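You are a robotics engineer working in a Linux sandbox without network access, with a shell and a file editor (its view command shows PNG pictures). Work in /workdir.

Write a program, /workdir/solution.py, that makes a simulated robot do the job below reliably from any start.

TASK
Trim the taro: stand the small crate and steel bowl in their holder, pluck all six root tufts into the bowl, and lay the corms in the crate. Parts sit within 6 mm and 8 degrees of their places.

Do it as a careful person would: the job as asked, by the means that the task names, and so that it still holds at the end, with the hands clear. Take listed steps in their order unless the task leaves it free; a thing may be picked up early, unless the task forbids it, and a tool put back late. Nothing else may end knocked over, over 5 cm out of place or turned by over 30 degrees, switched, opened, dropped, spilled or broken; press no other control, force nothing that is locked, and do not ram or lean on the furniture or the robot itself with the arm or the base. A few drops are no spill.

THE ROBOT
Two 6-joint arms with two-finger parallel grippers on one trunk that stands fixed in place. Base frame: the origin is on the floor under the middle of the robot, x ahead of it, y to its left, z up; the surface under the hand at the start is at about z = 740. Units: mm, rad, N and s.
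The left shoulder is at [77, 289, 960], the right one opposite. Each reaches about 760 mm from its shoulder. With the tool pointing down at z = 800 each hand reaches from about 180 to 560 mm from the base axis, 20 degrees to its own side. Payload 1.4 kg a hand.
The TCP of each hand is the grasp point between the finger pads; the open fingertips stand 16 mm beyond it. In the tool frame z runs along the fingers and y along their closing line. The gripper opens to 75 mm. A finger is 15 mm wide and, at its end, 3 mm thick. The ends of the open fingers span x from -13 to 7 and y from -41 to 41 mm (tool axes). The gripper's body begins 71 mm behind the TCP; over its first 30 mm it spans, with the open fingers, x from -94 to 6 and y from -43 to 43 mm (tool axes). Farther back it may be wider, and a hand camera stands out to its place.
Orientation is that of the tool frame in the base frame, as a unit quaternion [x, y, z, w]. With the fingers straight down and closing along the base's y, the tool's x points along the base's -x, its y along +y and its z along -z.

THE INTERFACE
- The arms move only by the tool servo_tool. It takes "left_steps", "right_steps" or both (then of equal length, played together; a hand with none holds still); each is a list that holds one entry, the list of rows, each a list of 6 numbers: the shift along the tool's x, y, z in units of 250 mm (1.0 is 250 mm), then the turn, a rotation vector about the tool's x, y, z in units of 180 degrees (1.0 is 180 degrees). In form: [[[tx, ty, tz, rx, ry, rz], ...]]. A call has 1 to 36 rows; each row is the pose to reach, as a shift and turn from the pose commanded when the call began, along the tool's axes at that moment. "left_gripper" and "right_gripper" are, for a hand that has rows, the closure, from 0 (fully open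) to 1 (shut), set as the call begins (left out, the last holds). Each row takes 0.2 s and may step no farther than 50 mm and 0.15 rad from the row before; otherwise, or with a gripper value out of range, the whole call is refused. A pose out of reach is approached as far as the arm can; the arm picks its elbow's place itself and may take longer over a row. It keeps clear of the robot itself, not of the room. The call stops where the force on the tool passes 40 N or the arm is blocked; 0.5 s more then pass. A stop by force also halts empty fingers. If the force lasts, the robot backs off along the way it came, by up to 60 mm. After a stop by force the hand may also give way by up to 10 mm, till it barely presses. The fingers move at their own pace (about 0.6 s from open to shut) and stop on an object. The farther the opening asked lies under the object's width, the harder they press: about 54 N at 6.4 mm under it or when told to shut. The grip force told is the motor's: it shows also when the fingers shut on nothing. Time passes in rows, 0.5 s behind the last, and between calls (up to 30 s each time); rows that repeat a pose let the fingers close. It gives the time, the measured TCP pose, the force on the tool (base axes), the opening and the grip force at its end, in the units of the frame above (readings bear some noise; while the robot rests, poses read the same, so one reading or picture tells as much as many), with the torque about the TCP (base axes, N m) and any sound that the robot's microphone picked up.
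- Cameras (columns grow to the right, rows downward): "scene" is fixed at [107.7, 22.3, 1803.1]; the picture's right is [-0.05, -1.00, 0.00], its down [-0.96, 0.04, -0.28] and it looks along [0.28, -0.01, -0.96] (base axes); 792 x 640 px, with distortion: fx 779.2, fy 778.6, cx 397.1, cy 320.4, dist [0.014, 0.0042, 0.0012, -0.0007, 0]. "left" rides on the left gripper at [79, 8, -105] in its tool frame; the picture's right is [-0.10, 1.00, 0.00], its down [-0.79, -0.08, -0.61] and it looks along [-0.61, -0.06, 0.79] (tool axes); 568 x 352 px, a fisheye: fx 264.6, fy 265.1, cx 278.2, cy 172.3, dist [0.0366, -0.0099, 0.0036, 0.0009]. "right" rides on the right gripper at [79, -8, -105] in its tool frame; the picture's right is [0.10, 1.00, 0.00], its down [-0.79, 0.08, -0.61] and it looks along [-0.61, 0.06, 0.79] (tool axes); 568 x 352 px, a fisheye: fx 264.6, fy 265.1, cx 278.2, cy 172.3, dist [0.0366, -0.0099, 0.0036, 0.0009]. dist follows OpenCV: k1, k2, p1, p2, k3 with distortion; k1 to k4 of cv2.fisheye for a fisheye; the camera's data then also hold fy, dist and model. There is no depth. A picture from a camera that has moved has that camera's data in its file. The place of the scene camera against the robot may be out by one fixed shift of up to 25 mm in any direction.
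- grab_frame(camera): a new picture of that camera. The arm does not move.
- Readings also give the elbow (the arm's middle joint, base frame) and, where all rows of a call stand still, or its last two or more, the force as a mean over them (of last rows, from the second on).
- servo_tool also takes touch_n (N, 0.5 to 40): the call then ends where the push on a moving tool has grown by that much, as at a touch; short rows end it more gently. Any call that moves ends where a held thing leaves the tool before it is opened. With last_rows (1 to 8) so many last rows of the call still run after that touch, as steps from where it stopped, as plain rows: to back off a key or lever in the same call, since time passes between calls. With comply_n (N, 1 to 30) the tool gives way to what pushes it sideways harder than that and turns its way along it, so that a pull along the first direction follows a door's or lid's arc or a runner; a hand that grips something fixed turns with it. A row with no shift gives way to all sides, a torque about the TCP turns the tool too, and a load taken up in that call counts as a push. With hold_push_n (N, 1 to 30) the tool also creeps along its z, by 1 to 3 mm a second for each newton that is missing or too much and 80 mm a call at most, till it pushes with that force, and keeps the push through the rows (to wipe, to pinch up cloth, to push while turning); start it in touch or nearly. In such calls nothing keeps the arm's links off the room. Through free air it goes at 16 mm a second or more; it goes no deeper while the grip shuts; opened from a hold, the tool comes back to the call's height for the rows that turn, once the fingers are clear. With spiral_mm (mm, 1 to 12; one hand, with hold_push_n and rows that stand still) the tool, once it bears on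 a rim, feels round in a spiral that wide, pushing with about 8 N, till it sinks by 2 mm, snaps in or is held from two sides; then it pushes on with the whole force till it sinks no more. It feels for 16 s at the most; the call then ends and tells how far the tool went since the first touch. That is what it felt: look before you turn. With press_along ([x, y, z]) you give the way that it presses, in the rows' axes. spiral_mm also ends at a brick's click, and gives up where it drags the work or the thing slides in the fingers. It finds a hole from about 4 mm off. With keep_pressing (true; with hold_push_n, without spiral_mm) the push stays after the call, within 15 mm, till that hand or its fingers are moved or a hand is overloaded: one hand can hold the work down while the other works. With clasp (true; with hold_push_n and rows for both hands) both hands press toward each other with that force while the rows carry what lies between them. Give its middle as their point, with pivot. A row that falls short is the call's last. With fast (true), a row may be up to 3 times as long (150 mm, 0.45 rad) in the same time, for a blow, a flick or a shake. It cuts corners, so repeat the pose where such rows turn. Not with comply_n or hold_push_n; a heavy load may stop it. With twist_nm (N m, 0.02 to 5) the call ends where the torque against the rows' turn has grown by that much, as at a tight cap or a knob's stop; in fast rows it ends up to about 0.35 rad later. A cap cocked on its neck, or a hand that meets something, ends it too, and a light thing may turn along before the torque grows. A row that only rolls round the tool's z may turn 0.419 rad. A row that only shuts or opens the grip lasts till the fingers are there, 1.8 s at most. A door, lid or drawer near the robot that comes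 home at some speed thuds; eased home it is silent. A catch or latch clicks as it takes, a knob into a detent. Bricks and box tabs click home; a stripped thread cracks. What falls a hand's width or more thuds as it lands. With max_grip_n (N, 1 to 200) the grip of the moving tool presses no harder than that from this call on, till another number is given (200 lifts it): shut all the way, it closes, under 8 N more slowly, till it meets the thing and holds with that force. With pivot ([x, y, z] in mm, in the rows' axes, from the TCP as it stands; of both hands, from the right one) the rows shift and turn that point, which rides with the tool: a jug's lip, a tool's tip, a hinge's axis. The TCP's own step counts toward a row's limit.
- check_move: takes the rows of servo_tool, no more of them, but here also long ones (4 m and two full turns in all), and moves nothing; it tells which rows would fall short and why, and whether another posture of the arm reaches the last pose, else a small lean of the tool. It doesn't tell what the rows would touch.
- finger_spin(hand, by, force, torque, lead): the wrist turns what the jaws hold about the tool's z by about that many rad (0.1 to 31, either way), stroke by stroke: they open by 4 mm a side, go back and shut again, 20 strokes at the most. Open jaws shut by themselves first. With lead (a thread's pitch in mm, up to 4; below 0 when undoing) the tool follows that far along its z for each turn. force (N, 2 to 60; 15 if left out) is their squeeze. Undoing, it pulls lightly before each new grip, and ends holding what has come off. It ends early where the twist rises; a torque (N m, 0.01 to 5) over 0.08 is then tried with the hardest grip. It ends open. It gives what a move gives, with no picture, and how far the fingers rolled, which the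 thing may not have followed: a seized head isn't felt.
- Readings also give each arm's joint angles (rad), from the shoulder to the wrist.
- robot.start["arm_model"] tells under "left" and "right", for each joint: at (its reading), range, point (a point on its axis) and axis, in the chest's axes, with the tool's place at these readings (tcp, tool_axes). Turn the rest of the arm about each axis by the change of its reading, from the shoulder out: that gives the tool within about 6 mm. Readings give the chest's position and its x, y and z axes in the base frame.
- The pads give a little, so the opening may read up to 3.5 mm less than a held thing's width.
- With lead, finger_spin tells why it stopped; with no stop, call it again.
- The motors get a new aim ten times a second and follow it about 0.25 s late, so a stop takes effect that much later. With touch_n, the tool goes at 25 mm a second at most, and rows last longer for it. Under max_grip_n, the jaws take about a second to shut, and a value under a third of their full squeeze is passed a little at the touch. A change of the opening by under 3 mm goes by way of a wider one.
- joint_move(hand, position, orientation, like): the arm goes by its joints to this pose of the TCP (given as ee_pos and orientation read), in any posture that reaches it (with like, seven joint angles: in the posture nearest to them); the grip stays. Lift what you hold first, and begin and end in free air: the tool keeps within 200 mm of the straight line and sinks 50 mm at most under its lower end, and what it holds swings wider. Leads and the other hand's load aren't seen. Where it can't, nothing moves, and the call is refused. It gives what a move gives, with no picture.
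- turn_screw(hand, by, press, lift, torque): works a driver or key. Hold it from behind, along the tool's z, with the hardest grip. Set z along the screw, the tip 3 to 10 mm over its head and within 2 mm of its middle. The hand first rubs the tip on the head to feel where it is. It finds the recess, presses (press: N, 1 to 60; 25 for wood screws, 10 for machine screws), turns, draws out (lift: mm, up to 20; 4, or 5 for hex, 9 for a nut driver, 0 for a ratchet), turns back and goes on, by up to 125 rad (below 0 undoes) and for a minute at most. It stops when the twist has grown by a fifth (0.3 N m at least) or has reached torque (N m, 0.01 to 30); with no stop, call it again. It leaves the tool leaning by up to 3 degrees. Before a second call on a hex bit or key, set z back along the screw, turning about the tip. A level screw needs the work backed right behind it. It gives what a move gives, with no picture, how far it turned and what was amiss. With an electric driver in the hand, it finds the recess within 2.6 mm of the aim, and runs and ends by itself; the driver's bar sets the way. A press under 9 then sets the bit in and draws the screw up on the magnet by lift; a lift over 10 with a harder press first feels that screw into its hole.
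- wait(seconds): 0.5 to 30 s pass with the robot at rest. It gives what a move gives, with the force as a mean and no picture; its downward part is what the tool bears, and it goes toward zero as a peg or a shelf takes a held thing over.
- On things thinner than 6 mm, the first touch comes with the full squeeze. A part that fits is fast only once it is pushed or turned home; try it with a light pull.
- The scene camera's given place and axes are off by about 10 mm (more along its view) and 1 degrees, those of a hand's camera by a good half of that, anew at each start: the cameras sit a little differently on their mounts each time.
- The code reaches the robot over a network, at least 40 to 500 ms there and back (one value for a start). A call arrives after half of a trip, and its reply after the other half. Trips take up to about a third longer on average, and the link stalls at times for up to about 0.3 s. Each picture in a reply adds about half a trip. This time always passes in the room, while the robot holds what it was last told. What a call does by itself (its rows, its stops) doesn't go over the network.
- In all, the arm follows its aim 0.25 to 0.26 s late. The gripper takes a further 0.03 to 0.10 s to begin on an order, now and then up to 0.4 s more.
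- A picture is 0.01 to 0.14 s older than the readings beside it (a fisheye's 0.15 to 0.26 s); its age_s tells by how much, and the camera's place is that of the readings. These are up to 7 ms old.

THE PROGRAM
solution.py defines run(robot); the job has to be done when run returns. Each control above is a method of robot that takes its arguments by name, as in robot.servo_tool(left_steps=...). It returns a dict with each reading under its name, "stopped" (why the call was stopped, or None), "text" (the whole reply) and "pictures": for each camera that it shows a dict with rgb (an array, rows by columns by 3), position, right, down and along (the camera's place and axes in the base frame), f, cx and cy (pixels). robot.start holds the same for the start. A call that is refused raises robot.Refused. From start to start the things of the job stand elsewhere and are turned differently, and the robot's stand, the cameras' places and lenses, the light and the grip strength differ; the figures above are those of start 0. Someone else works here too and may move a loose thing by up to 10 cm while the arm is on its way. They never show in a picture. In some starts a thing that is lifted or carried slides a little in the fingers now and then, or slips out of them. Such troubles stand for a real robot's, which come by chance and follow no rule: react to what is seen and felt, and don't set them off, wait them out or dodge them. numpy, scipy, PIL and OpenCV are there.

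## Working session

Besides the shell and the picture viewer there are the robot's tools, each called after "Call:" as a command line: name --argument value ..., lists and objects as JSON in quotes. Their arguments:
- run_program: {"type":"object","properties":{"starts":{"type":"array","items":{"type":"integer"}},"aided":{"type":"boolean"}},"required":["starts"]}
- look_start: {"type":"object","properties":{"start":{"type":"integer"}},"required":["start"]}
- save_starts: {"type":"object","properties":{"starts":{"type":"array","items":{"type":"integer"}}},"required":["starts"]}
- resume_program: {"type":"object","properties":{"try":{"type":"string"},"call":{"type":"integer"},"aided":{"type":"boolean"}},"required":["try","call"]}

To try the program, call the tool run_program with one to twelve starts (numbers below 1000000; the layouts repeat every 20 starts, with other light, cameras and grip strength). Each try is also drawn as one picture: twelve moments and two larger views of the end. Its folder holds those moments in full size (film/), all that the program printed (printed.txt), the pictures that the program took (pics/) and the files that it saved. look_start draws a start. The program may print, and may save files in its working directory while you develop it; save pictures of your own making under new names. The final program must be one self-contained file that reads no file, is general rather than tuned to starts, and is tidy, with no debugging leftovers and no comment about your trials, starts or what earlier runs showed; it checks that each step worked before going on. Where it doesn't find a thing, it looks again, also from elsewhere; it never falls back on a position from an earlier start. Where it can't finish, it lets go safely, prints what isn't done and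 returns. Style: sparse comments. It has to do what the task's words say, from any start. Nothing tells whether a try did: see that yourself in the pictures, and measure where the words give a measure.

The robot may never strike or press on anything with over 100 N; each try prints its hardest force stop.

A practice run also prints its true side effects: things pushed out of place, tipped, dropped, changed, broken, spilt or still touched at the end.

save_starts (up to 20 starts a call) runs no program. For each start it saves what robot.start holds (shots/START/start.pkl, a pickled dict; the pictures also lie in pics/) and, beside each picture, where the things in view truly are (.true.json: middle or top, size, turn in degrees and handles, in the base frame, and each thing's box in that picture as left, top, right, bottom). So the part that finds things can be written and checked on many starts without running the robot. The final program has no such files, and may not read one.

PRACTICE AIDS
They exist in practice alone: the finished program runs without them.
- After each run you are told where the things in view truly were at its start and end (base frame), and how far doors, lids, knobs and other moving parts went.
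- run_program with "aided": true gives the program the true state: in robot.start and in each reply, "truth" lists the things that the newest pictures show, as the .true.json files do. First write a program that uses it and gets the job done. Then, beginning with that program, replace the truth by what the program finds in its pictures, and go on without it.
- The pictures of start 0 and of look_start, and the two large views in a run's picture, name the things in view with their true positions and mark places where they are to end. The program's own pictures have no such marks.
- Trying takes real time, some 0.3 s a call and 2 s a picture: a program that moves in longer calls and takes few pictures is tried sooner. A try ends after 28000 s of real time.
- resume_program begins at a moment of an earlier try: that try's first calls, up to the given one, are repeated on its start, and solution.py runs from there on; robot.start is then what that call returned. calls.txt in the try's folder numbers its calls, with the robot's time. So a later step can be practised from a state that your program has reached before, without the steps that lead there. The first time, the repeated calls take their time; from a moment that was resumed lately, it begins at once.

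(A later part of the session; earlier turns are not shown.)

```bash
cd /workdir && cat src/1_kin.py src/3_world.py
```

```text
"""Trim the taro.

The arms calibrate themselves on the holder, seat the crate and the bowl in it,
pluck each tuft hand against hand, and then lay the corms in the crate.
Units are mm, rad and N; poses are 4x4 matrices.
"""
import itertools
from functools import cached_property

import cv2
import numpy as np
from scipy.optimize import least_squares
from scipy.spatial.distance import cdist
from scipy.spatial.transform import Rotation

# Sizes of the things of the job; places on the holder count from its middle.
TABLE_Z = 740.0
TABLE_TOP = np.array([73.0, 0.0, 0.0]), np.array([330.0, 660.0, 9.0])
PLATE = np.array([196.0, 410.0, 3.0])
RIM_HEIGHT = 13.0
FRAME_AT, RING_AT = np.array([0.0, 80.0, 3.0]), np.array([0.0, -125.0, 3.0])
CRATE, CRATE_WALL, CRATE_FLOOR = np.array([160.0, 220.0, 75.0]), 6.5, 5.0
BOWL_FOOT, BOWL_RIM, BOWL_HEIGHT = 50.0, 71.5, 63.0
CARD_WIDTH, CARD_SLANT, CARD_LEAN = 420.0, 305.0, 0.515
CORM_LONG, CORM_SHORT, TUFT_RADIUS, TUFT_OUT = 29.0, 22.0, 12.5, 33.0
CORM_COUNT = 6
CELLS = np.array([[x, y] for x in (31.0, -31.0) for y in (-66.0, 0.0, 66.0)])

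SIDE = {"left": 1.0, "right": -1.0}
OTHER = {"left": "right", "right": "left"}
OPEN = 75.0
Q_LOW = np.array([-2.583, -1.536, 0.31, -1.536, 0.035, -2.059])
Q_HIGH = np.array([3.019, 2.059, 3.054, 1.536, 3.107, 2.059])
UPPER_ARM, FOREARM, FOREARM_BEND = 264.0, np.hypot(245.0, 60.0), np.arctan2(60.0, 245.0)
UP = np.array([0.0, 0.0, 1.0])
DOWN = np.diag([-1.0, 1.0, -1.0])


class Setback(Exception):
    """A step did not work out; the job looks again and goes on from what it sees."""


# ---------------------------------------------------------------- geometry

def norm(v):
    return np.linalg.norm(v, axis=-1)


def unit(v):
    v = np.asarray(v, float)
    return v / np.maximum(norm(v), 1e-12)[..., None]


def turn(axis, angle):
    angle = np.asarray(angle, float)
    i, j = (axis + 1) % 3, (axis + 2) % 3
    T = np.zeros(angle.shape + (4, 4))
    T[..., axis, axis] = T[..., 3, 3] = 1
    T[..., i, i] = T[..., j, j] = np.cos(angle)
    T[..., j, i], T[..., i, j] = np.sin(angle), -np.sin(angle)
    return T


def rx(angle):
    return turn(0, angle)


def ry(angle):
    return turn(1, angle)


def rz(angle):
    return turn(2, angle)


def shift(x, y=None, z=None):
    p = np.asarray(x, float) if y is None else np.stack(np.broadcast_arrays(x, y, z), -1)
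    T = np.tile(np.eye(4), p.shape[:-1] + (1, 1))
    T[..., :3, 3] = p
    return T


def pose(p, R):
    T = shift(p)
    T[..., :3, :3] = R
    return T


def inv(T):
    R = np.swapaxes(T[..., :3, :3], -1, -2)
    return pose(-(R @ T[..., :3, 3:])[..., 0], R)


def apply(T, P):
    P = np.asarray(P, float)
    moved = P @ np.swapaxes(T[..., :3, :3], -1, -2)
    return moved + (T[..., :3, 3] if P.ndim == 1 else T[..., None, :3, 3])


def twist(x):
    return pose(x[:3], cv2.Rodrigues(np.asarray(x[3:6], float))[0])


def untwist(T):
    return np.concatenate([T[..., :3, 3], Rotation.from_matrix(T[..., :3, :3]).as_rotvec()], -1)


def heading(T):
    return np.arctan2(T[..., 1, 0], T[..., 0, 0])


def lean(T):
    return np.arccos(np.minimum(np.abs(T[..., 2, 2]), 1))


def wrap(angle, period=2 * np.pi):
    return (angle + period / 2) % period - period / 2


def combos(*axes):
    return [a.ravel() for a in np.meshgrid(*axes, indexing="ij")]


def line(A, B, count=12):
    d = untwist(inv(A) @ B)
    return np.array([A @ twist(d * s) for s in np.linspace(0, 1, count)])


def pointing(p, azimuth, tilt=0.0, roll=0.0):
    """Tool pose at p, the fingers tilted from straight down toward an azimuth."""
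    return shift(p) @ rz(azimuth) @ ry(-np.asarray(tilt)) @ pose(np.zeros(3), DOWN) @ rz(roll)


# ---------------------------------------------------------------- arms

def shoulder(hand):
    return np.array([60.0, 300.0 * SIDE[hand], 960.0])


def bearing(hand, p):
    d = np.asarray(p, float) - shoulder(hand)
    return np.arctan2(d[..., 1], d[..., 0])


def chain(hand, q):
    """Frames of the six links and of the tool."""
    s = SIDE[hand]
    q = np.moveaxis(np.asarray(q, float), -1, 0)
    steps = [shift(shoulder(hand)) @ rz(-s * q[0]), shift(20, 0, 0) @ ry(q[1]),
             shift(0, 0, UPPER_ARM) @ ry(q[2] - np.pi / 2), shift(245, 0, 60) @ ry(q[3]),
             shift(74, 0, 0) @ rz(s * (q[4] - np.pi / 2)), rx(-s * q[5]),
             shift(166.3, 0, -44) @ ry(np.pi / 2)]
    return list(itertools.accumulate(steps, np.matmul))


def fk(hand, q):
    return chain(hand, q)[-1]


def ik(hand, T, offset=0.0):
    """Joint angles and the room left to the nearest limit, which is negative out of reach."""
    s = SIDE[hand]
    W = apply(T, [-44, 0, -166.3]) - shoulder(hand)
    azimuth = np.arctan2(W[..., 1], W[..., 0])
    A = rz(-azimuth) @ T
    pitch = np.arctan2(-A[..., 2, 2], A[..., 0, 2])
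    swing = np.arcsin(np.clip(A[..., 1, 2], -1, 1))
    sin, cos = np.sin(pitch), np.cos(pitch)
    roll = np.arctan2(sin * A[..., 0, 1] + cos * A[..., 2, 1], -sin * A[..., 0, 0] - cos * A[..., 2, 0])
    r, h = np.hypot(W[..., 0], W[..., 1]) - 20 - 74 * cos, W[..., 2] + 74 * sin
    k = (r * r + h * h - UPPER_ARM ** 2 - FOREARM ** 2) / (2 * UPPER_ARM * FOREARM)
    bend = np.arccos(np.clip(k, -1, 1))
    q1 = np.arctan2(r, h) - np.arctan2(FOREARM * np.sin(bend), UPPER_ARM + FOREARM * np.cos(bend))
    q2 = bend + FOREARM_BEND
    q = np.stack([-s * azimuth, q1, q2, pitch - q1 - q2 + np.pi / 2, np.pi / 2 + s * swing, -s * roll], -1)
    room = np.minimum(q + offset - Q_LOW, Q_HIGH - q - offset) * [1, 1, 0.35, 1, 0.5, 1]
    return q, np.minimum(room.min(-1), np.minimum((r - 60) / 300, bend - 0.1))


def levers(hand, q, link, p):
    """Torque on each joint per newton that hangs at the point p of a link."""
    s, F = SIDE[hand], chain(hand, q)
    axes = [[0, 0, -s], [0, 1, 0], [0, 1, 0], [0, 1, 0], [0, 0, s], [-s, 0, 0]]
    axes = np.array([f[:3, :3] @ axis for f, axis in zip(F, axes)])
    d = (apply(F[link], p) - np.array(F)[:6, :3, 3]) / 1000
    return (d[:, 0] * axes[:, 1] - d[:, 1] * axes[:, 0]) * (np.arange(6) <= link)


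def gravity_torque(hand, q):
    masses = [(1, [0, 0, 130], 1.2), (2, [130, 0, 50], 1.0), (3, [60, 0, 20], 0.45),
              (4, [30, 0, 0], 0.4), (5, [80, 0, 0], 0.6)]
    return sum(9.81 * mass * levers(hand, q, link, p) for link, p, mass in masses)


def finger_edges(z):
    """At depths z along a finger: its front x, its back x and its thickness."""
    z = -np.asarray(z, float)
    return (np.interp(z, [-8, 0, 20], [7.4, 8.2, 8.9]),
            np.interp(z, [-14, -5, 10, 25, 45, 56], [-7.5, -15.3, -28.7, -42.2, -57.8, -90]),
            np.interp(z, [-15, -8, 0, 10, 20, 32, 44, 56], [2.7, 3.7, 4.6, 6.5, 9.4, 14.3, 19.3, 22]))


def finger_points(gap, depths=(16, 10, 3, -5, -13, -22, -32, -43, -51, -58, -68)):
    points = []
    for z, front, back, thick in zip(depths, *finger_edges(depths)):
        for u in np.linspace(0, 1, 2 + int((front - back) / 16)):
            for y in (gap / 2, gap / 2 + thick * (1 - 0.4 * u * (z > -50))):
                points.append([front + u * (back - front), y, z])
    points = np.array(points)
    return np.array([points, points * [1, -1, 1]])


def gripper_spheres(hand, gap):
    """The gripper with its camera as rows of x, y, z and radius, in the tool frame."""
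    fingers = finger_points(gap).reshape(-1, 3)
    y = 8 * SIDE[hand]
    body = [[a, b, -82, 12] for a in np.linspace(-83, -5, 5) for b in np.linspace(-32, 32, 4)]
    motor = [[-44, 0, z, 32] for z in (-105, -135, -165)]
    camera = [[x, y, -123, 7] for x in range(-8, 80, 12)] + [[92, y, -122, 20]]
    return np.vstack([np.c_[fingers, np.zeros(len(fingers))], body, motor, camera])


LINKS = [(1, [0, 0, 0, 52]), (1, [0, 0, 70, 42]), (1, [0, 0, 135, 42]), (1, [0, 0, 200, 42]),
         (2, [0, 0, 0, 55]), (2, [35, 0, 60, 48]), (2, [90, 0, 60, 38]), (2, [140, 0, 60, 38]),
         (2, [190, 0, 60, 38]), (3, [0, 0, 0, 44]), (3, [35, 0, 45, 42]), (3, [74, 0, 55, 42]),
         (4, [0, 0, 0, 40])]


def arm_spheres(hand, q, tool):
    """Centres and radii of the spheres of an arm that carries the spheres `tool`."""
    F = chain(hand, q)
    links = np.stack([apply(F[i], s[:3]) for i, s in LINKS], -2)
    return np.concatenate([links, apply(F[-1], tool[:, :3])], -2), np.r_[[s[3] for _, s in LINKS], tool[:, 3]]


# ---------------------------------------------------------------- things

def box_distance(P, middle, half):
    d = np.abs(P - middle) - half
    return norm(np.maximum(d, 0)) + np.minimum(d.max(-1), 0)


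def balls(points, radius=0.0):
    points = np.atleast_2d(points)
    return np.c_[points, np.full(len(points), radius)]


def moved(T, spheres):
    return np.c_[apply(T, spheres[:, :3]), spheres[:, 3]]


class Thing:
    """Something with a pose T; `spheres` outline it in its own frame, within `reach` of its origin."""
    spheres, reach, weight = balls(np.zeros(3)), 45.0, 0.0

    def __init__(self, T):
        self.T = T

    @property
    def at(self):
        return self.T[:3, 3]

    def distance(self, P):
        return (cdist(P, self.spheres[:, :3]) - self.spheres[:, 3]).min(1)


class Tuft(Thing):
    name, widths = "tuft", (14, 32)
    spheres = balls(np.zeros(3), TUFT_RADIUS)


class Corm(Thing):
    """Its x axis is its long one; `tuft` is where its tuft sits in its own frame, if one was seen."""
    name, widths, weight = "corm", (30, 62), 0.6

    def __init__(self, T):
        self.T, self.tuft, self.bare = T, None, False

    @property
    def spheres(self):
        body = balls(np.outer([-1, 1], [CORM_LONG - CORM_SHORT + 1, 0, 0]), CORM_SHORT + 1)
        return body if self.tuft is None else np.vstack([body, balls(self.tuft, TUFT_RADIUS + 1)])


class Crate(Thing):
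    name, widths, reach, weight, hand, place = "crate", (3, 11), 160.0, 2.2, "left", FRAME_AT
    spheres = balls(np.vstack([rectangle(CRATE, z=z)[::3] for z in (0, CRATE[2])]
                              + [np.c_[np.column_stack(combos([-50, 0, 50], [-75, -25, 25, 75])), np.zeros(12)]]))

    def holds(self, p):
        return (np.abs(apply(inv(self.T), p)[..., :2]) < CRATE[:2] / 2).all(-1)

    def distance(self, P):
        hollow = box_distance(P, UP * (CRATE_FLOOR + 200), np.r_[CRATE[:2] / 2 - CRATE_WALL, 200])
        return np.maximum(box_distance(P, UP * CRATE[2] / 2, CRATE / 2), -hollow)


class Bowl(Thing):
    name, widths, reach, weight, hand, place = "bowl", (1, 8), 100.0, 1.5, "right", RING_AT
    spheres = balls(np.vstack([circle(BOWL_FOOT, 0, 16), circle(BOWL_FOOT / 2, 0, 6), circle(BOWL_RIM, BOWL_HEIGHT, 20)]))

    def holds(self, p):
        return norm(p[..., :2] - self.at[:2]) < BOWL_RIM - 10

    def distance(self, P):
        p, wall = np.c_[norm(P[:, :2]) - BOWL_FOOT, P[:, 2]], np.array([BOWL_RIM - BOWL_FOOT, BOWL_HEIGHT])
        side = norm(p - np.outer(np.clip(p @ wall / (wall @ wall), 0, 1), wall))
        return np.minimum(side, np.hypot(np.maximum(p[:, 0], 0), p[:, 1])) - 2


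class Holder(Thing):
    reach = 240.0

    def distance(self, P):
        frame = np.maximum(box_distance(P, FRAME_AT, np.r_[CRATE[:2] / 2 + 10, RIM_HEIGHT - PLATE[2]]),
                           -box_distance(P, FRAME_AT, np.r_[CRATE[:2] / 2 + 3, 500]))
        ring = box_distance(np.c_[norm(P[:, :2] - RING_AT[:2]), P[:, 2]], [BOWL_FOOT + 7.5, 0], [3.5, RIM_HEIGHT])
        return np.minimum(box_distance(P, 0.0, np.r_[PLATE[:2] / 2, PLATE[2]]), np.minimum(frame, ring))


class Card(Thing):
    """The instruction card, which leans back from its lower edge."""
    reach = 450.0

    def __init__(self, T, width=CARD_WIDTH):
        self.T, self.width = T, width

    def distance(self, P):
        return box_distance(apply(ry(-CARD_LEAN), P), [60, 0, CARD_SLANT / 2], [60, self.width / 2, CARD_SLANT / 2])


class Trunk(Thing):
    reach = 2000.0

    def distance(self, P):
        return box_distance(P, [0, 0, 500], [165, 432, 353])


# ---------------------------------------------------------------- planning

class Planner:
    """Rates poses and finds ways among the things that are known."""

    def __init__(self):
        self.things = [Trunk(np.eye(4))]
        self.floor = TABLE_Z + 110
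        self.random, self.whim = np.random.default_rng(0), 0.0
        self.offset = {hand: np.zeros(6) for hand in SIDE}

    def of_kind(self, kind):
        return [thing for thing in self.things if isinstance(thing, kind)]

    def distance(self, P, skip=()):
        """Distance of points to the nearest thing, as far as it is under 90 mm."""
        flat = P.reshape(-1, 3)
        d = np.full(len(flat), 90.0)
        for thing in self.things:
            near = np.flatnonzero(norm(flat - thing.at) < thing.reach + 90)
            if thing not in skip and len(near):
                d[near] = np.minimum(d[near], thing.distance(apply(inv(thing.T), flat[near])))
        return d.reshape(P.shape[:-1])

    def clearance(self, hand, q, tool, skip=(), other=None):
        """Free space around an arm in postures q; `other` holds the spheres of the other arm."""
        P, r = arm_spheres(hand, q, tool)
        d = np.minimum(self.distance(P, skip), P[..., 2] - self.floor + 6)
        d[:, 0] = 200
        if other is not None:
            d = np.minimum(d, [(cdist(p, other[0]) - other[1]).min(1) for p in P])
        return (d - r).min(1)

    def rate(self, hand, stages, cost=0.0, skip=(), other=None, enough=1):
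        """Costs of candidates that each pass through stages of (poses, tool spheres).

        Infinite for those that won't do, and for some of those beyond the `enough` cheapest.
        """
        cost, postures = cost + self.whim * self.random.random(len(stages[0][0])), []
        for T, _ in stages:
            q, room = ik(hand, T, self.offset[hand])
            cost = np.where(room > 0.02, cost + 4 * np.exp(-np.abs(room) / 0.07) / len(stages), np.inf)
            postures.append(q)
        total, order = np.full(len(cost), np.inf), np.argsort(cost)[:np.isfinite(cost).sum()]
        for first in range(0, len(order), 100):
            part = order[first:first + 100]
            if (total < cost[part[0]] + first / 500).sum() >= enough:
                break
            total[part] = cost[part]
            for q, (_, tool) in zip(postures, stages):
                if len(part):
                    free = self.clearance(hand, q[part], tool, skip, other)
                    total[part] += np.where(free > 0, 8 * np.exp(-np.abs(free) / 5) / np.sqrt(len(stages)), np.inf)
                    part = part[free > 0]
        return total

    def raised(self, hand, q, z, pull):
        T = fk(hand, q)
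        inward = unit((shoulder(hand) - T[:3, 3]) * [1, 1, 0]) * pull
        q = ik(hand, shift(inward + UP * max(z - T[2, 3], 0)) @ T)[0]
        return np.clip(q, Q_LOW - self.offset[hand] + 0.03, Q_HIGH - self.offset[hand] - 0.03)

    def route(self, hand, start, goal, tool, other, margin):
        """Legs in joint space from start to goal, as low as will clear everything."""
        top = max(fk(hand, q)[2, 3] for q in (start, goal))
        ways = [[start, goal]]
        for lift, pull in itertools.product((0, 20, 45, 75, 120, 180), (0, 70)):
            a, b = (self.raised(hand, q, top + lift, pull) for q in (start, goal))
            ways += [[start, a, b, goal], [start, a, goal], [start, b, goal]]
        a, b = (self.raised(hand, q, top + 100, 40) for q in (start, goal))
        for r, z, tilt in itertools.product((230, 320), (900, 980), (0.2, 0.9)):
            via = ik(hand, pointing([shoulder(hand)[0] + r, shoulder(hand)[1], z], 0.0, tilt))[0]
            ways.append([start, a, np.r_[a[0], via[1:]], np.r_[b[0], via[1:]], b, goal])
        best = (-np.inf, None)
        for way in ways:
            legs = [np.linspace(a, b, int(np.abs(b - a).max() / 0.04) + 3)
                    for a, b in zip(way, way[1:]) if np.abs(b - a).max() > 1e-4] or [np.array([start, goal])]
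            path = np.vstack(legs)
            free = self.clearance(hand, path, tool, other=other)
            gone = np.r_[0, np.cumsum(norm(np.diff(fk(hand, path)[:, :3, 3], axis=0)))]
            wanted = np.minimum(margin, np.minimum(free[0] + 0.25 * gone, free[-1] + 0.25 * (gone[-1] - gone)) - 2)
            spare = (free - wanted).min()
            if spare >= 0:
                return legs
            if spare > best[0] and free.min() > min(4, free[0] - 2, free[-1] - 2):
                best = (spare, legs)
        if best[1] is None:
            raise Setback(f"no free way for the {hand} arm")
        return best[1]


def cheapest(cost, what):
    if not np.isfinite(cost).any():
        raise Setback(f"no free pose to {what}")
    return int(np.argmin(cost))
```

```bash
cd /workdir && cat src/5_move.py dev/log.py
```

```text
# ---------------------------------------------------------------- moving

class Arm:
    """Joint readings q, the motors' aim, and the load with its pose `hold` in the tool's frame."""
    FRICTION = np.array([4.0, 12.0, 9.0, 6.0, 7.0, 5.0]) / 1000
    STIFFNESS = np.array([80.0, 80.0, 80.0, 10.0, 10.0, 10.0])
    DROOP = np.array([0.0, 0.0, -3.0, 0.0, 0.0, 0.0]) / 1000

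    def __init__(self, hand):
        self.hand, self.q, self.aim, self.gap = hand, None, None, OPEN
        self.carry(None)

    def carry(self, load, hold=None):
        self.load, self.hold, self.held_gap, self.weight = load, hold, self.gap, load.weight if load else 0.0

    def sag(self, q):
        """How far the aim must lie from the posture q to bear the load."""
        return self.DROOP - (self.weight * levers(self.hand, q, 6, self.hold[:3, 3]) / self.STIFFNESS if self.load else 0)

    @property
    def lead(self):
        """The part of the aim that bears on the joints' friction."""
        return self.aim - self.q - self.sag(self.q)

    @property
    def posture(self):
        return self.q, np.tanh((self.aim - self.q) / 0.002), gravity_torque(self.hand, self.q)

    def spheres(self, gap=None):
        tool = gripper_spheres(self.hand, self.gap if gap is None else gap)
        return np.vstack([tool, moved(self.hold, self.load.spheres)]) if self.load else tool


class Motion:
    """Moves the arms to true poses, making up for their offsets and their friction."""

    def __init__(self, robot):
        self.robot, self.cal, self.plan = robot, Calibration(), Planner()
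        self.arm = {hand: Arm(hand) for hand in SIDE}
        self.read(robot.start)
        for arm in self.arm.values():
            arm.aim = arm.q.copy()

    def read(self, reply):
        for hand, arm in self.arm.items():
            arm.q, arm.gap = np.delete(reply[f"{hand}_joint angles"], 2), reply[f"{hand}_finger_gap"]

    def tool(self, hand):
        return self.cal.tool(hand, self.arm[hand].posture)

    def joints(self, hand):
        return ik(hand, self.tool(hand))[0]

    def held(self, hand):
        return self.tool(hand) @ self.arm[hand].hold

    def beside(self, hand, load=True):
        """The spheres of the other arm."""
        arm = self.arm[OTHER[hand]]
        return arm_spheres(arm.hand, self.joints(arm.hand), arm.spheres() if load else gripper_spheres(arm.hand, arm.gap))

    def servo(self, aims, **options):
        """Plays rows of joint aims; raises a Setback where an arm is stopped or loses its load."""
        count = len(next(iter(aims.values())))
        for part in np.array_split(np.arange(count), (count + 35) // 36):
            steps = {}
            for hand, rows in aims.items():
                d = untwist(inv(fk(hand, self.arm[hand].aim)) @ fk(hand, rows[part]))
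                steps[f"{hand}_steps"] = [(d / np.repeat([250, np.pi], 3)).tolist()]
            try:
                reply = self.robot.servo_tool(**steps, **options)
            except self.robot.Refused as refusal:
                raise Setback(f"a move was refused: {refusal}") from refusal
            self.read(reply)
            trouble = reply["stopped"] or next((key for key in reply if "out of reach" in key), None)
            for hand, rows in aims.items():
                self.arm[hand].aim = self.arm[hand].q.copy() if trouble else rows[part[-1]]
            for arm in self.arm.values():
                if arm.load and arm.gap < 0.45 * arm.held_gap:
                    trouble = f"the {arm.load.name} slipped from the {arm.hand} hand"
                    arm.carry(None)
            if trouble:
                raise Setback(trouble)

    def aims_along(self, hand, legs):
        """Aims for legs of true joint angles that begin where the arm stands."""
        arm, path = self.arm[hand], np.vstack(legs)
        first = arm.q + arm.sag(arm.q) - self.joints(hand)
        last = self.cal.offset(hand, path[-1]) + arm.sag(path[-1])
        gone = np.r_[0, np.cumsum(norm(np.diff(path, axis=0)) + 1e-9)]
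        path = path + first + np.outer(gone / gone[-1], last - first)
        aims, lead = [arm.aim], arm.lead
        for step, q in zip(np.diff(path, axis=0), path[1:]):
            lead = np.clip(lead + 8 * step, -arm.FRICTION, arm.FRICTION)
            aims.append(q + lead)
        aims, ends = np.clip(aims, Q_LOW + 0.003, Q_HIGH - 0.003), np.cumsum([len(leg) for leg in legs])
        return [aims[max(a - 1, 0):b] for a, b in zip(np.r_[0, ends], ends)]

    def follow(self, ways, step, rest=0, **options):
        """Moves each hand along its legs by `step` mm a row at most, easing into each leg's end."""
        rows = {hand: [] for hand in ways}
        for hand, legs in ways.items():
            for aims in self.aims_along(hand, legs):
                T = fk(hand, aims)
                d = untwist(inv(T[:-1]) @ T[1:])
                effort = np.maximum(norm(d[:, :3]) / step, norm(d[:, 3:]) / min(0.135, step / 200))
                effort = np.r_[0, np.cumsum(effort + 1e-9)]
                eased = effort[-1] - min(0.25, effort[-1] / 4)
                at = np.r_[np.linspace(0, eased, int(eased) + 2)[1:], effort[-1]]
                rows[hand] += list(np.column_stack([np.interp(at, effort, a) for a in aims.T]))
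        count = max(len(r) for r in rows.values()) + rest
        self.servo({hand: np.array(r + r[-1:] * (count - len(r))) for hand, r in rows.items()}, **options)

    def go(self, hand, T, gap=None, margin=20.0, rest=0):
        """Takes a free way to the pose T, and sets the opening on the way."""
        arm = self.arm[hand]
        tool = arm.spheres(None if gap is None else max(gap, arm.gap))
        legs = self.plan.route(hand, self.joints(hand), ik(hand, T)[0], tool, self.beside(hand), margin)
        self.follow({hand: legs}, 32 if arm.load else 45, rest, **({} if gap is None else {f"{hand}_gripper": 1 - gap / OPEN}))

    def slide(self, goals, step=14.0, rest=0):
        """Moves each hand straight to its pose."""
        self.follow({hand: [ik(hand, line(self.tool(hand), T))[0]] for hand, T in goals.items()}, step, rest)

    def settle(self, hand, T, tolerance=1.5, lever=60.0, tries=4):
        """Corrects the hand's pose till it is near T; gives what is left of the error."""
        arm = self.arm[hand]
        for attempt in range(tries + 1):
            weights, now = np.repeat([1, lever], 3), self.tool(hand)
            miss = untwist(inv(now) @ T) * weights
            if norm(miss) < tolerance or attempt == tries:
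                return norm(miss[:3])
            J = (untwist(inv(fk(hand, arm.q)) @ fk(hand, arm.q + 1e-4 * np.eye(6))) * weights / 1e-4).T
            options = []
            for free in itertools.product((0, 1), repeat=6):
                A = J * free
                step = np.linalg.solve(A.T @ A + 400 * np.eye(6), A.T @ miss)
                reversals = norm(J.T) * arm.FRICTION @ (step * arm.lead < 0)
                options.append((norm(miss - J @ step) + 0.08 * reversals + 0.03 * sum(free), step))
            step = np.clip(min(options, key=lambda o: o[0])[1], -0.025, 0.025)
            slack = np.sign(step) * np.clip(0.85 * arm.FRICTION - np.sign(step) * arm.lead, 0, 2 * arm.FRICTION)
            aim = np.clip(arm.aim + step + slack, Q_LOW + 0.003, Q_HIGH - 0.003)
            self.servo({hand: np.array([arm.aim + 0.8 * (aim - arm.aim), aim, aim])})

    def grip(self, hand, gap):
        """Sets the opening and gives the one that is reached."""
        self.servo({hand: self.arm[hand].aim[None]}, **{f"{hand}_gripper": 1 - np.clip(gap, 0, OPEN) / OPEN})
        return self.arm[hand].gap

    def snap(self, hand):
        arm = self.arm[hand]
        picture = self.robot.grab_frame(camera=hand)["pictures"][hand]
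        view = View(picture, hand, arm.posture, arm.gap, self.cal.gain[hand])
        view.T, view.beside = self.cal.camera(hand, arm.posture), self.beside(hand, load=False)
        view.mask_robot(self.cal.mount[hand], *view.beside)
        return view

    def viewpoints(self, hand, target, distances, rolls=(-1.6, -0.8, 0, 0.8, 1.6)):
        """Tool poses from which the hand's camera looks at a point, and the lines from there to the camera."""
        swing, tilt, roll, distance = combos(np.linspace(-0.9, 0.9, 5), np.linspace(-0.45, 1.2, 12), rolls, distances)
        T = pointing(np.zeros(3), bearing(hand, target) + swing, tilt, roll)
        camera = T @ self.cal.mount[hand]
        out = -distance[:, None] * (camera[:, :3, :3] @ unit([0, -0.2, 1]))
        T[:, :3, 3] = target + out - camera[:, :3, 3]
        return T, out

    def look(self, hand, target, distance, apart=None, steepness=2.0):
        """A view of a point from about that distance, steep and from another side than the point `apart`."""
        T, out = self.viewpoints(hand, target, distance * np.array([1, 1.2, 1.45, 1.75, 2.1]))
        cost = 0.3 * norm(ik(hand, T)[0] - self.joints(hand)) + 3 * norm(out) / distance + 4 * steepness * (1 - unit(out)[:, 2]) ** 2
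        if apart is not None:
            cost += 25 * np.maximum(unit(out) @ unit(apart - target) - 0.82, 0)
        cost = self.plan.rate(hand, [(T, self.arm[hand].spheres() + [0, 0, 0, 15])], cost, other=self.beside(hand))
        self.go(hand, T[cheapest(cost, "look from")], rest=1)
        return self.snap(hand)

    @staticmethod
    def overhead(hand, azimuth):
        """A high pose near the shoulder; the azimuth counts outward."""
        azimuth = azimuth * SIDE[hand]
        return pointing(shoulder(hand) + [215 * np.cos(azimuth), 215 * np.sin(azimuth), 25], azimuth, -0.05)

    def park(self, hand, gap=None):
        if norm((self.overhead(hand, 0.5) - self.tool(hand))[:3, 3]) > 40:
            self.go(hand, self.overhead(hand, 0.5), gap)

    def sweep(self):
        """Views of the whole table, from both hands."""
        views = []
        self.park("right")
        for hand in SIDE:
            for azimuth in (-0.9, -0.2, 0.5):
                self.go(hand, self.overhead(hand, azimuth), OPEN, rest=1)
                views.append(self.snap(hand))
        return views

    def tour(self, hand, target):
        """Views of a point from postures that differ widely."""
        T, out = self.viewpoints(hand, target, (260, 330, 400), np.linspace(-1.7, 1.7, 7))
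        cost = self.plan.rate(hand, [(T, self.arm[hand].spheres() + [0, 0, 0, 15])],
                              np.where(unit(out)[:, 2] > 0.55, 0, np.inf), other=self.beside(hand), enough=len(T))
        q, chosen, views = ik(hand, T)[0] * [2, 2, 2, 1.5, 2, 1], [cheapest(cost, "see the holder from")], []
        while len(chosen) < 6:
            chosen.append(np.argmin(0.15 * cost - cdist(q, q[chosen]).min(1)))
        for i in sorted(chosen, key=lambda i: q[i, 5]):
            self.go(hand, T[i], rest=1)
            views.append(self.snap(hand))
        self.park(hand)
        return views

    def calibrate(self):
        """Finds the holder, learns the arms' errors from views of it, and gives these views."""
        cal, views = self.cal, self.sweep()
        if not cal.find_holder(views):
            views += [self.look(hand, np.array([520, 0, TABLE_Z]), 330) for hand in SIDE]
            if not cal.find_holder(views):
                raise Setback("the holder is not in sight")
        self.plan.things[1:] = [Holder(cal.holder()), Card(cal.holder() @ shift(70, 0, 0), 750)]
        views = self.tour("left", cal.holder()[:3, 3]) + self.tour("right", cal.holder()[:3, 3]) + views
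        for hand in SIDE:
            own = [view for view in views if view.hand == hand]
            cal.fit_fingers(hand, own)
            cal.balance(hand, own)
            for view in own:
                view.develop(cal.gain[hand])
                view.mask_robot(cal.mount[hand], *view.beside)
        for view in views:
            cal.locate(view)
        if np.median([cal.locate(view, learn=False) for view in views]) < 0.3:
            self.cal = Calibration()
            raise Setback("the views of the holder do not agree")
        cal.find_table_edge(views)
        cal.pin_holder()
        self.plan.of_kind(Holder)[0].T, self.plan.floor = cal.holder(), TABLE_Z
        for hand in SIDE:
            self.plan.offset[hand] = cal.offset(hand, np.array([0.3, 0.7, 1.4, 0.7, 1.5, 0.0]))
        return views
import pickle, time, traceback
np.set_printoptions(precision=2,suppress=True,linewidth=200)
LOG=[]; VIEWS=[]; TXT=open('dev.txt','w'); NOW=[0.0,0]; TRUTH={}
def note(*a):
    print('[%d %.0fs]'%(NOW[1],NOW[0]),*a,file=TXT); TXT.flush()
class Proxy:
    def __init__(s,robot):
        s._r=robot; s.start=robot.start; s.Refused=robot.Refused; s.last=robot.start
    def __getattr__(s,name):
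        f=getattr(s._r,name)
        def call(**kw):
            rep=f(**kw); NOW[1]+=1
            if 'time' in rep: NOW[0]=rep['time']; s.last=rep
            if rep.get('truth'): TRUTH['now']=rep['truth']
            LOG.append((name,kw,{k:v for k,v in rep.items() if k not in('pictures','text')}))
            if rep.get('stopped') or any('out of reach' in k for k in rep): note('STOP',rep['text'][:300])
            for k in rep:
                if 'sound' in k or 'hear' in k: note('SOUND',k,rep[k])
            return rep
        return call
keep=('hand','posture','gap','f','c','k','T','beside','call','truth','tool')
class Light:
    def __init__(s,v): vars(s).update({k:getattr(v,k) for k in keep}); s.clear=v.clear>.5
_snap=Motion.snap
def snap(self,hand):
    v=_snap(self,hand); v.call=NOW[1]; v.truth=LOG[-1][2].get('truth'); v.tool=self.tool(hand); VIEWS.append(v)
    if len(VIEWS)>40: VIEWS[-40]=Light(VIEWS[-40])
    return v
Motion.snap=snap
def dump(job):
    pickle.dump({'log':LOG,'start':{k:v for k,v in job.robot.start.items() if k!='pictures'},'cal':{k:v for k,v in vars(job.cal).items()},
      'views':[dict({k:getattr(v,k) for k in keep},clear=np.packbits(v.clear>.5)) for v in VIEWS]},open('log.pkl','wb'))

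def gauge(job):
    c=[t['centre'] for t in job.robot.start.get('truth') or [] if t['name']=='taro corm' and t['size'][0]==65]
    return job.cal.holder()@inv(shift(c[0][0]+170,c[0][1]-42,740)) if c else None
def check(job,thing,view):
    W=gauge(job)
    if W is None or not view.truth: return
    def err(name,p):
        ts=[t for t in view.truth if t['name']==name]
        if not ts: return 'unseen'
        t=min(ts,key=lambda t:norm(apply(W,t['centre'])-p)); return '%s yaw %.0f tilt %s'%((p-apply(W,t['centre'])).round(1),np.degrees(wrap(heading(thing.T)-heading(W)-np.radians(t['yaw']+90*(thing.name=='crate')),np.pi)),t['tilt'])
    name,z={'crate':('small crate',37.5),'bowl':('steel bowl',31.5),'corm':('taro corm',0),'tuft':('root tuft',0)}[thing.name]
    note('    truth err',thing.name,err(name,apply(thing.T,[0,0,z])),*(['tuft',err('root tuft',apply(thing.T,thing.tuft))] if getattr(thing,'tuft',None) is not None else []))
_settle=Motion.settle
def settle(self,hand,T,*a,**k):
    n=NOW[1]; e0=norm((self.tool(hand)-T)[:3,3]); e=_settle(self,hand,T,*a,**k); note('    settle %.1f -> %.1f in %d'%(e0,e,NOW[1]-n)); return e
Motion.settle=settle
def run(robot):
    job=Job(Proxy(robot))
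    try:
        job.work(); print("; ".join(job.left_to_do()) or "Done.")
    except Exception: note(traceback.format_exc()); print(traceback.format_exc()[-500:])
    finally: dump(job)
```

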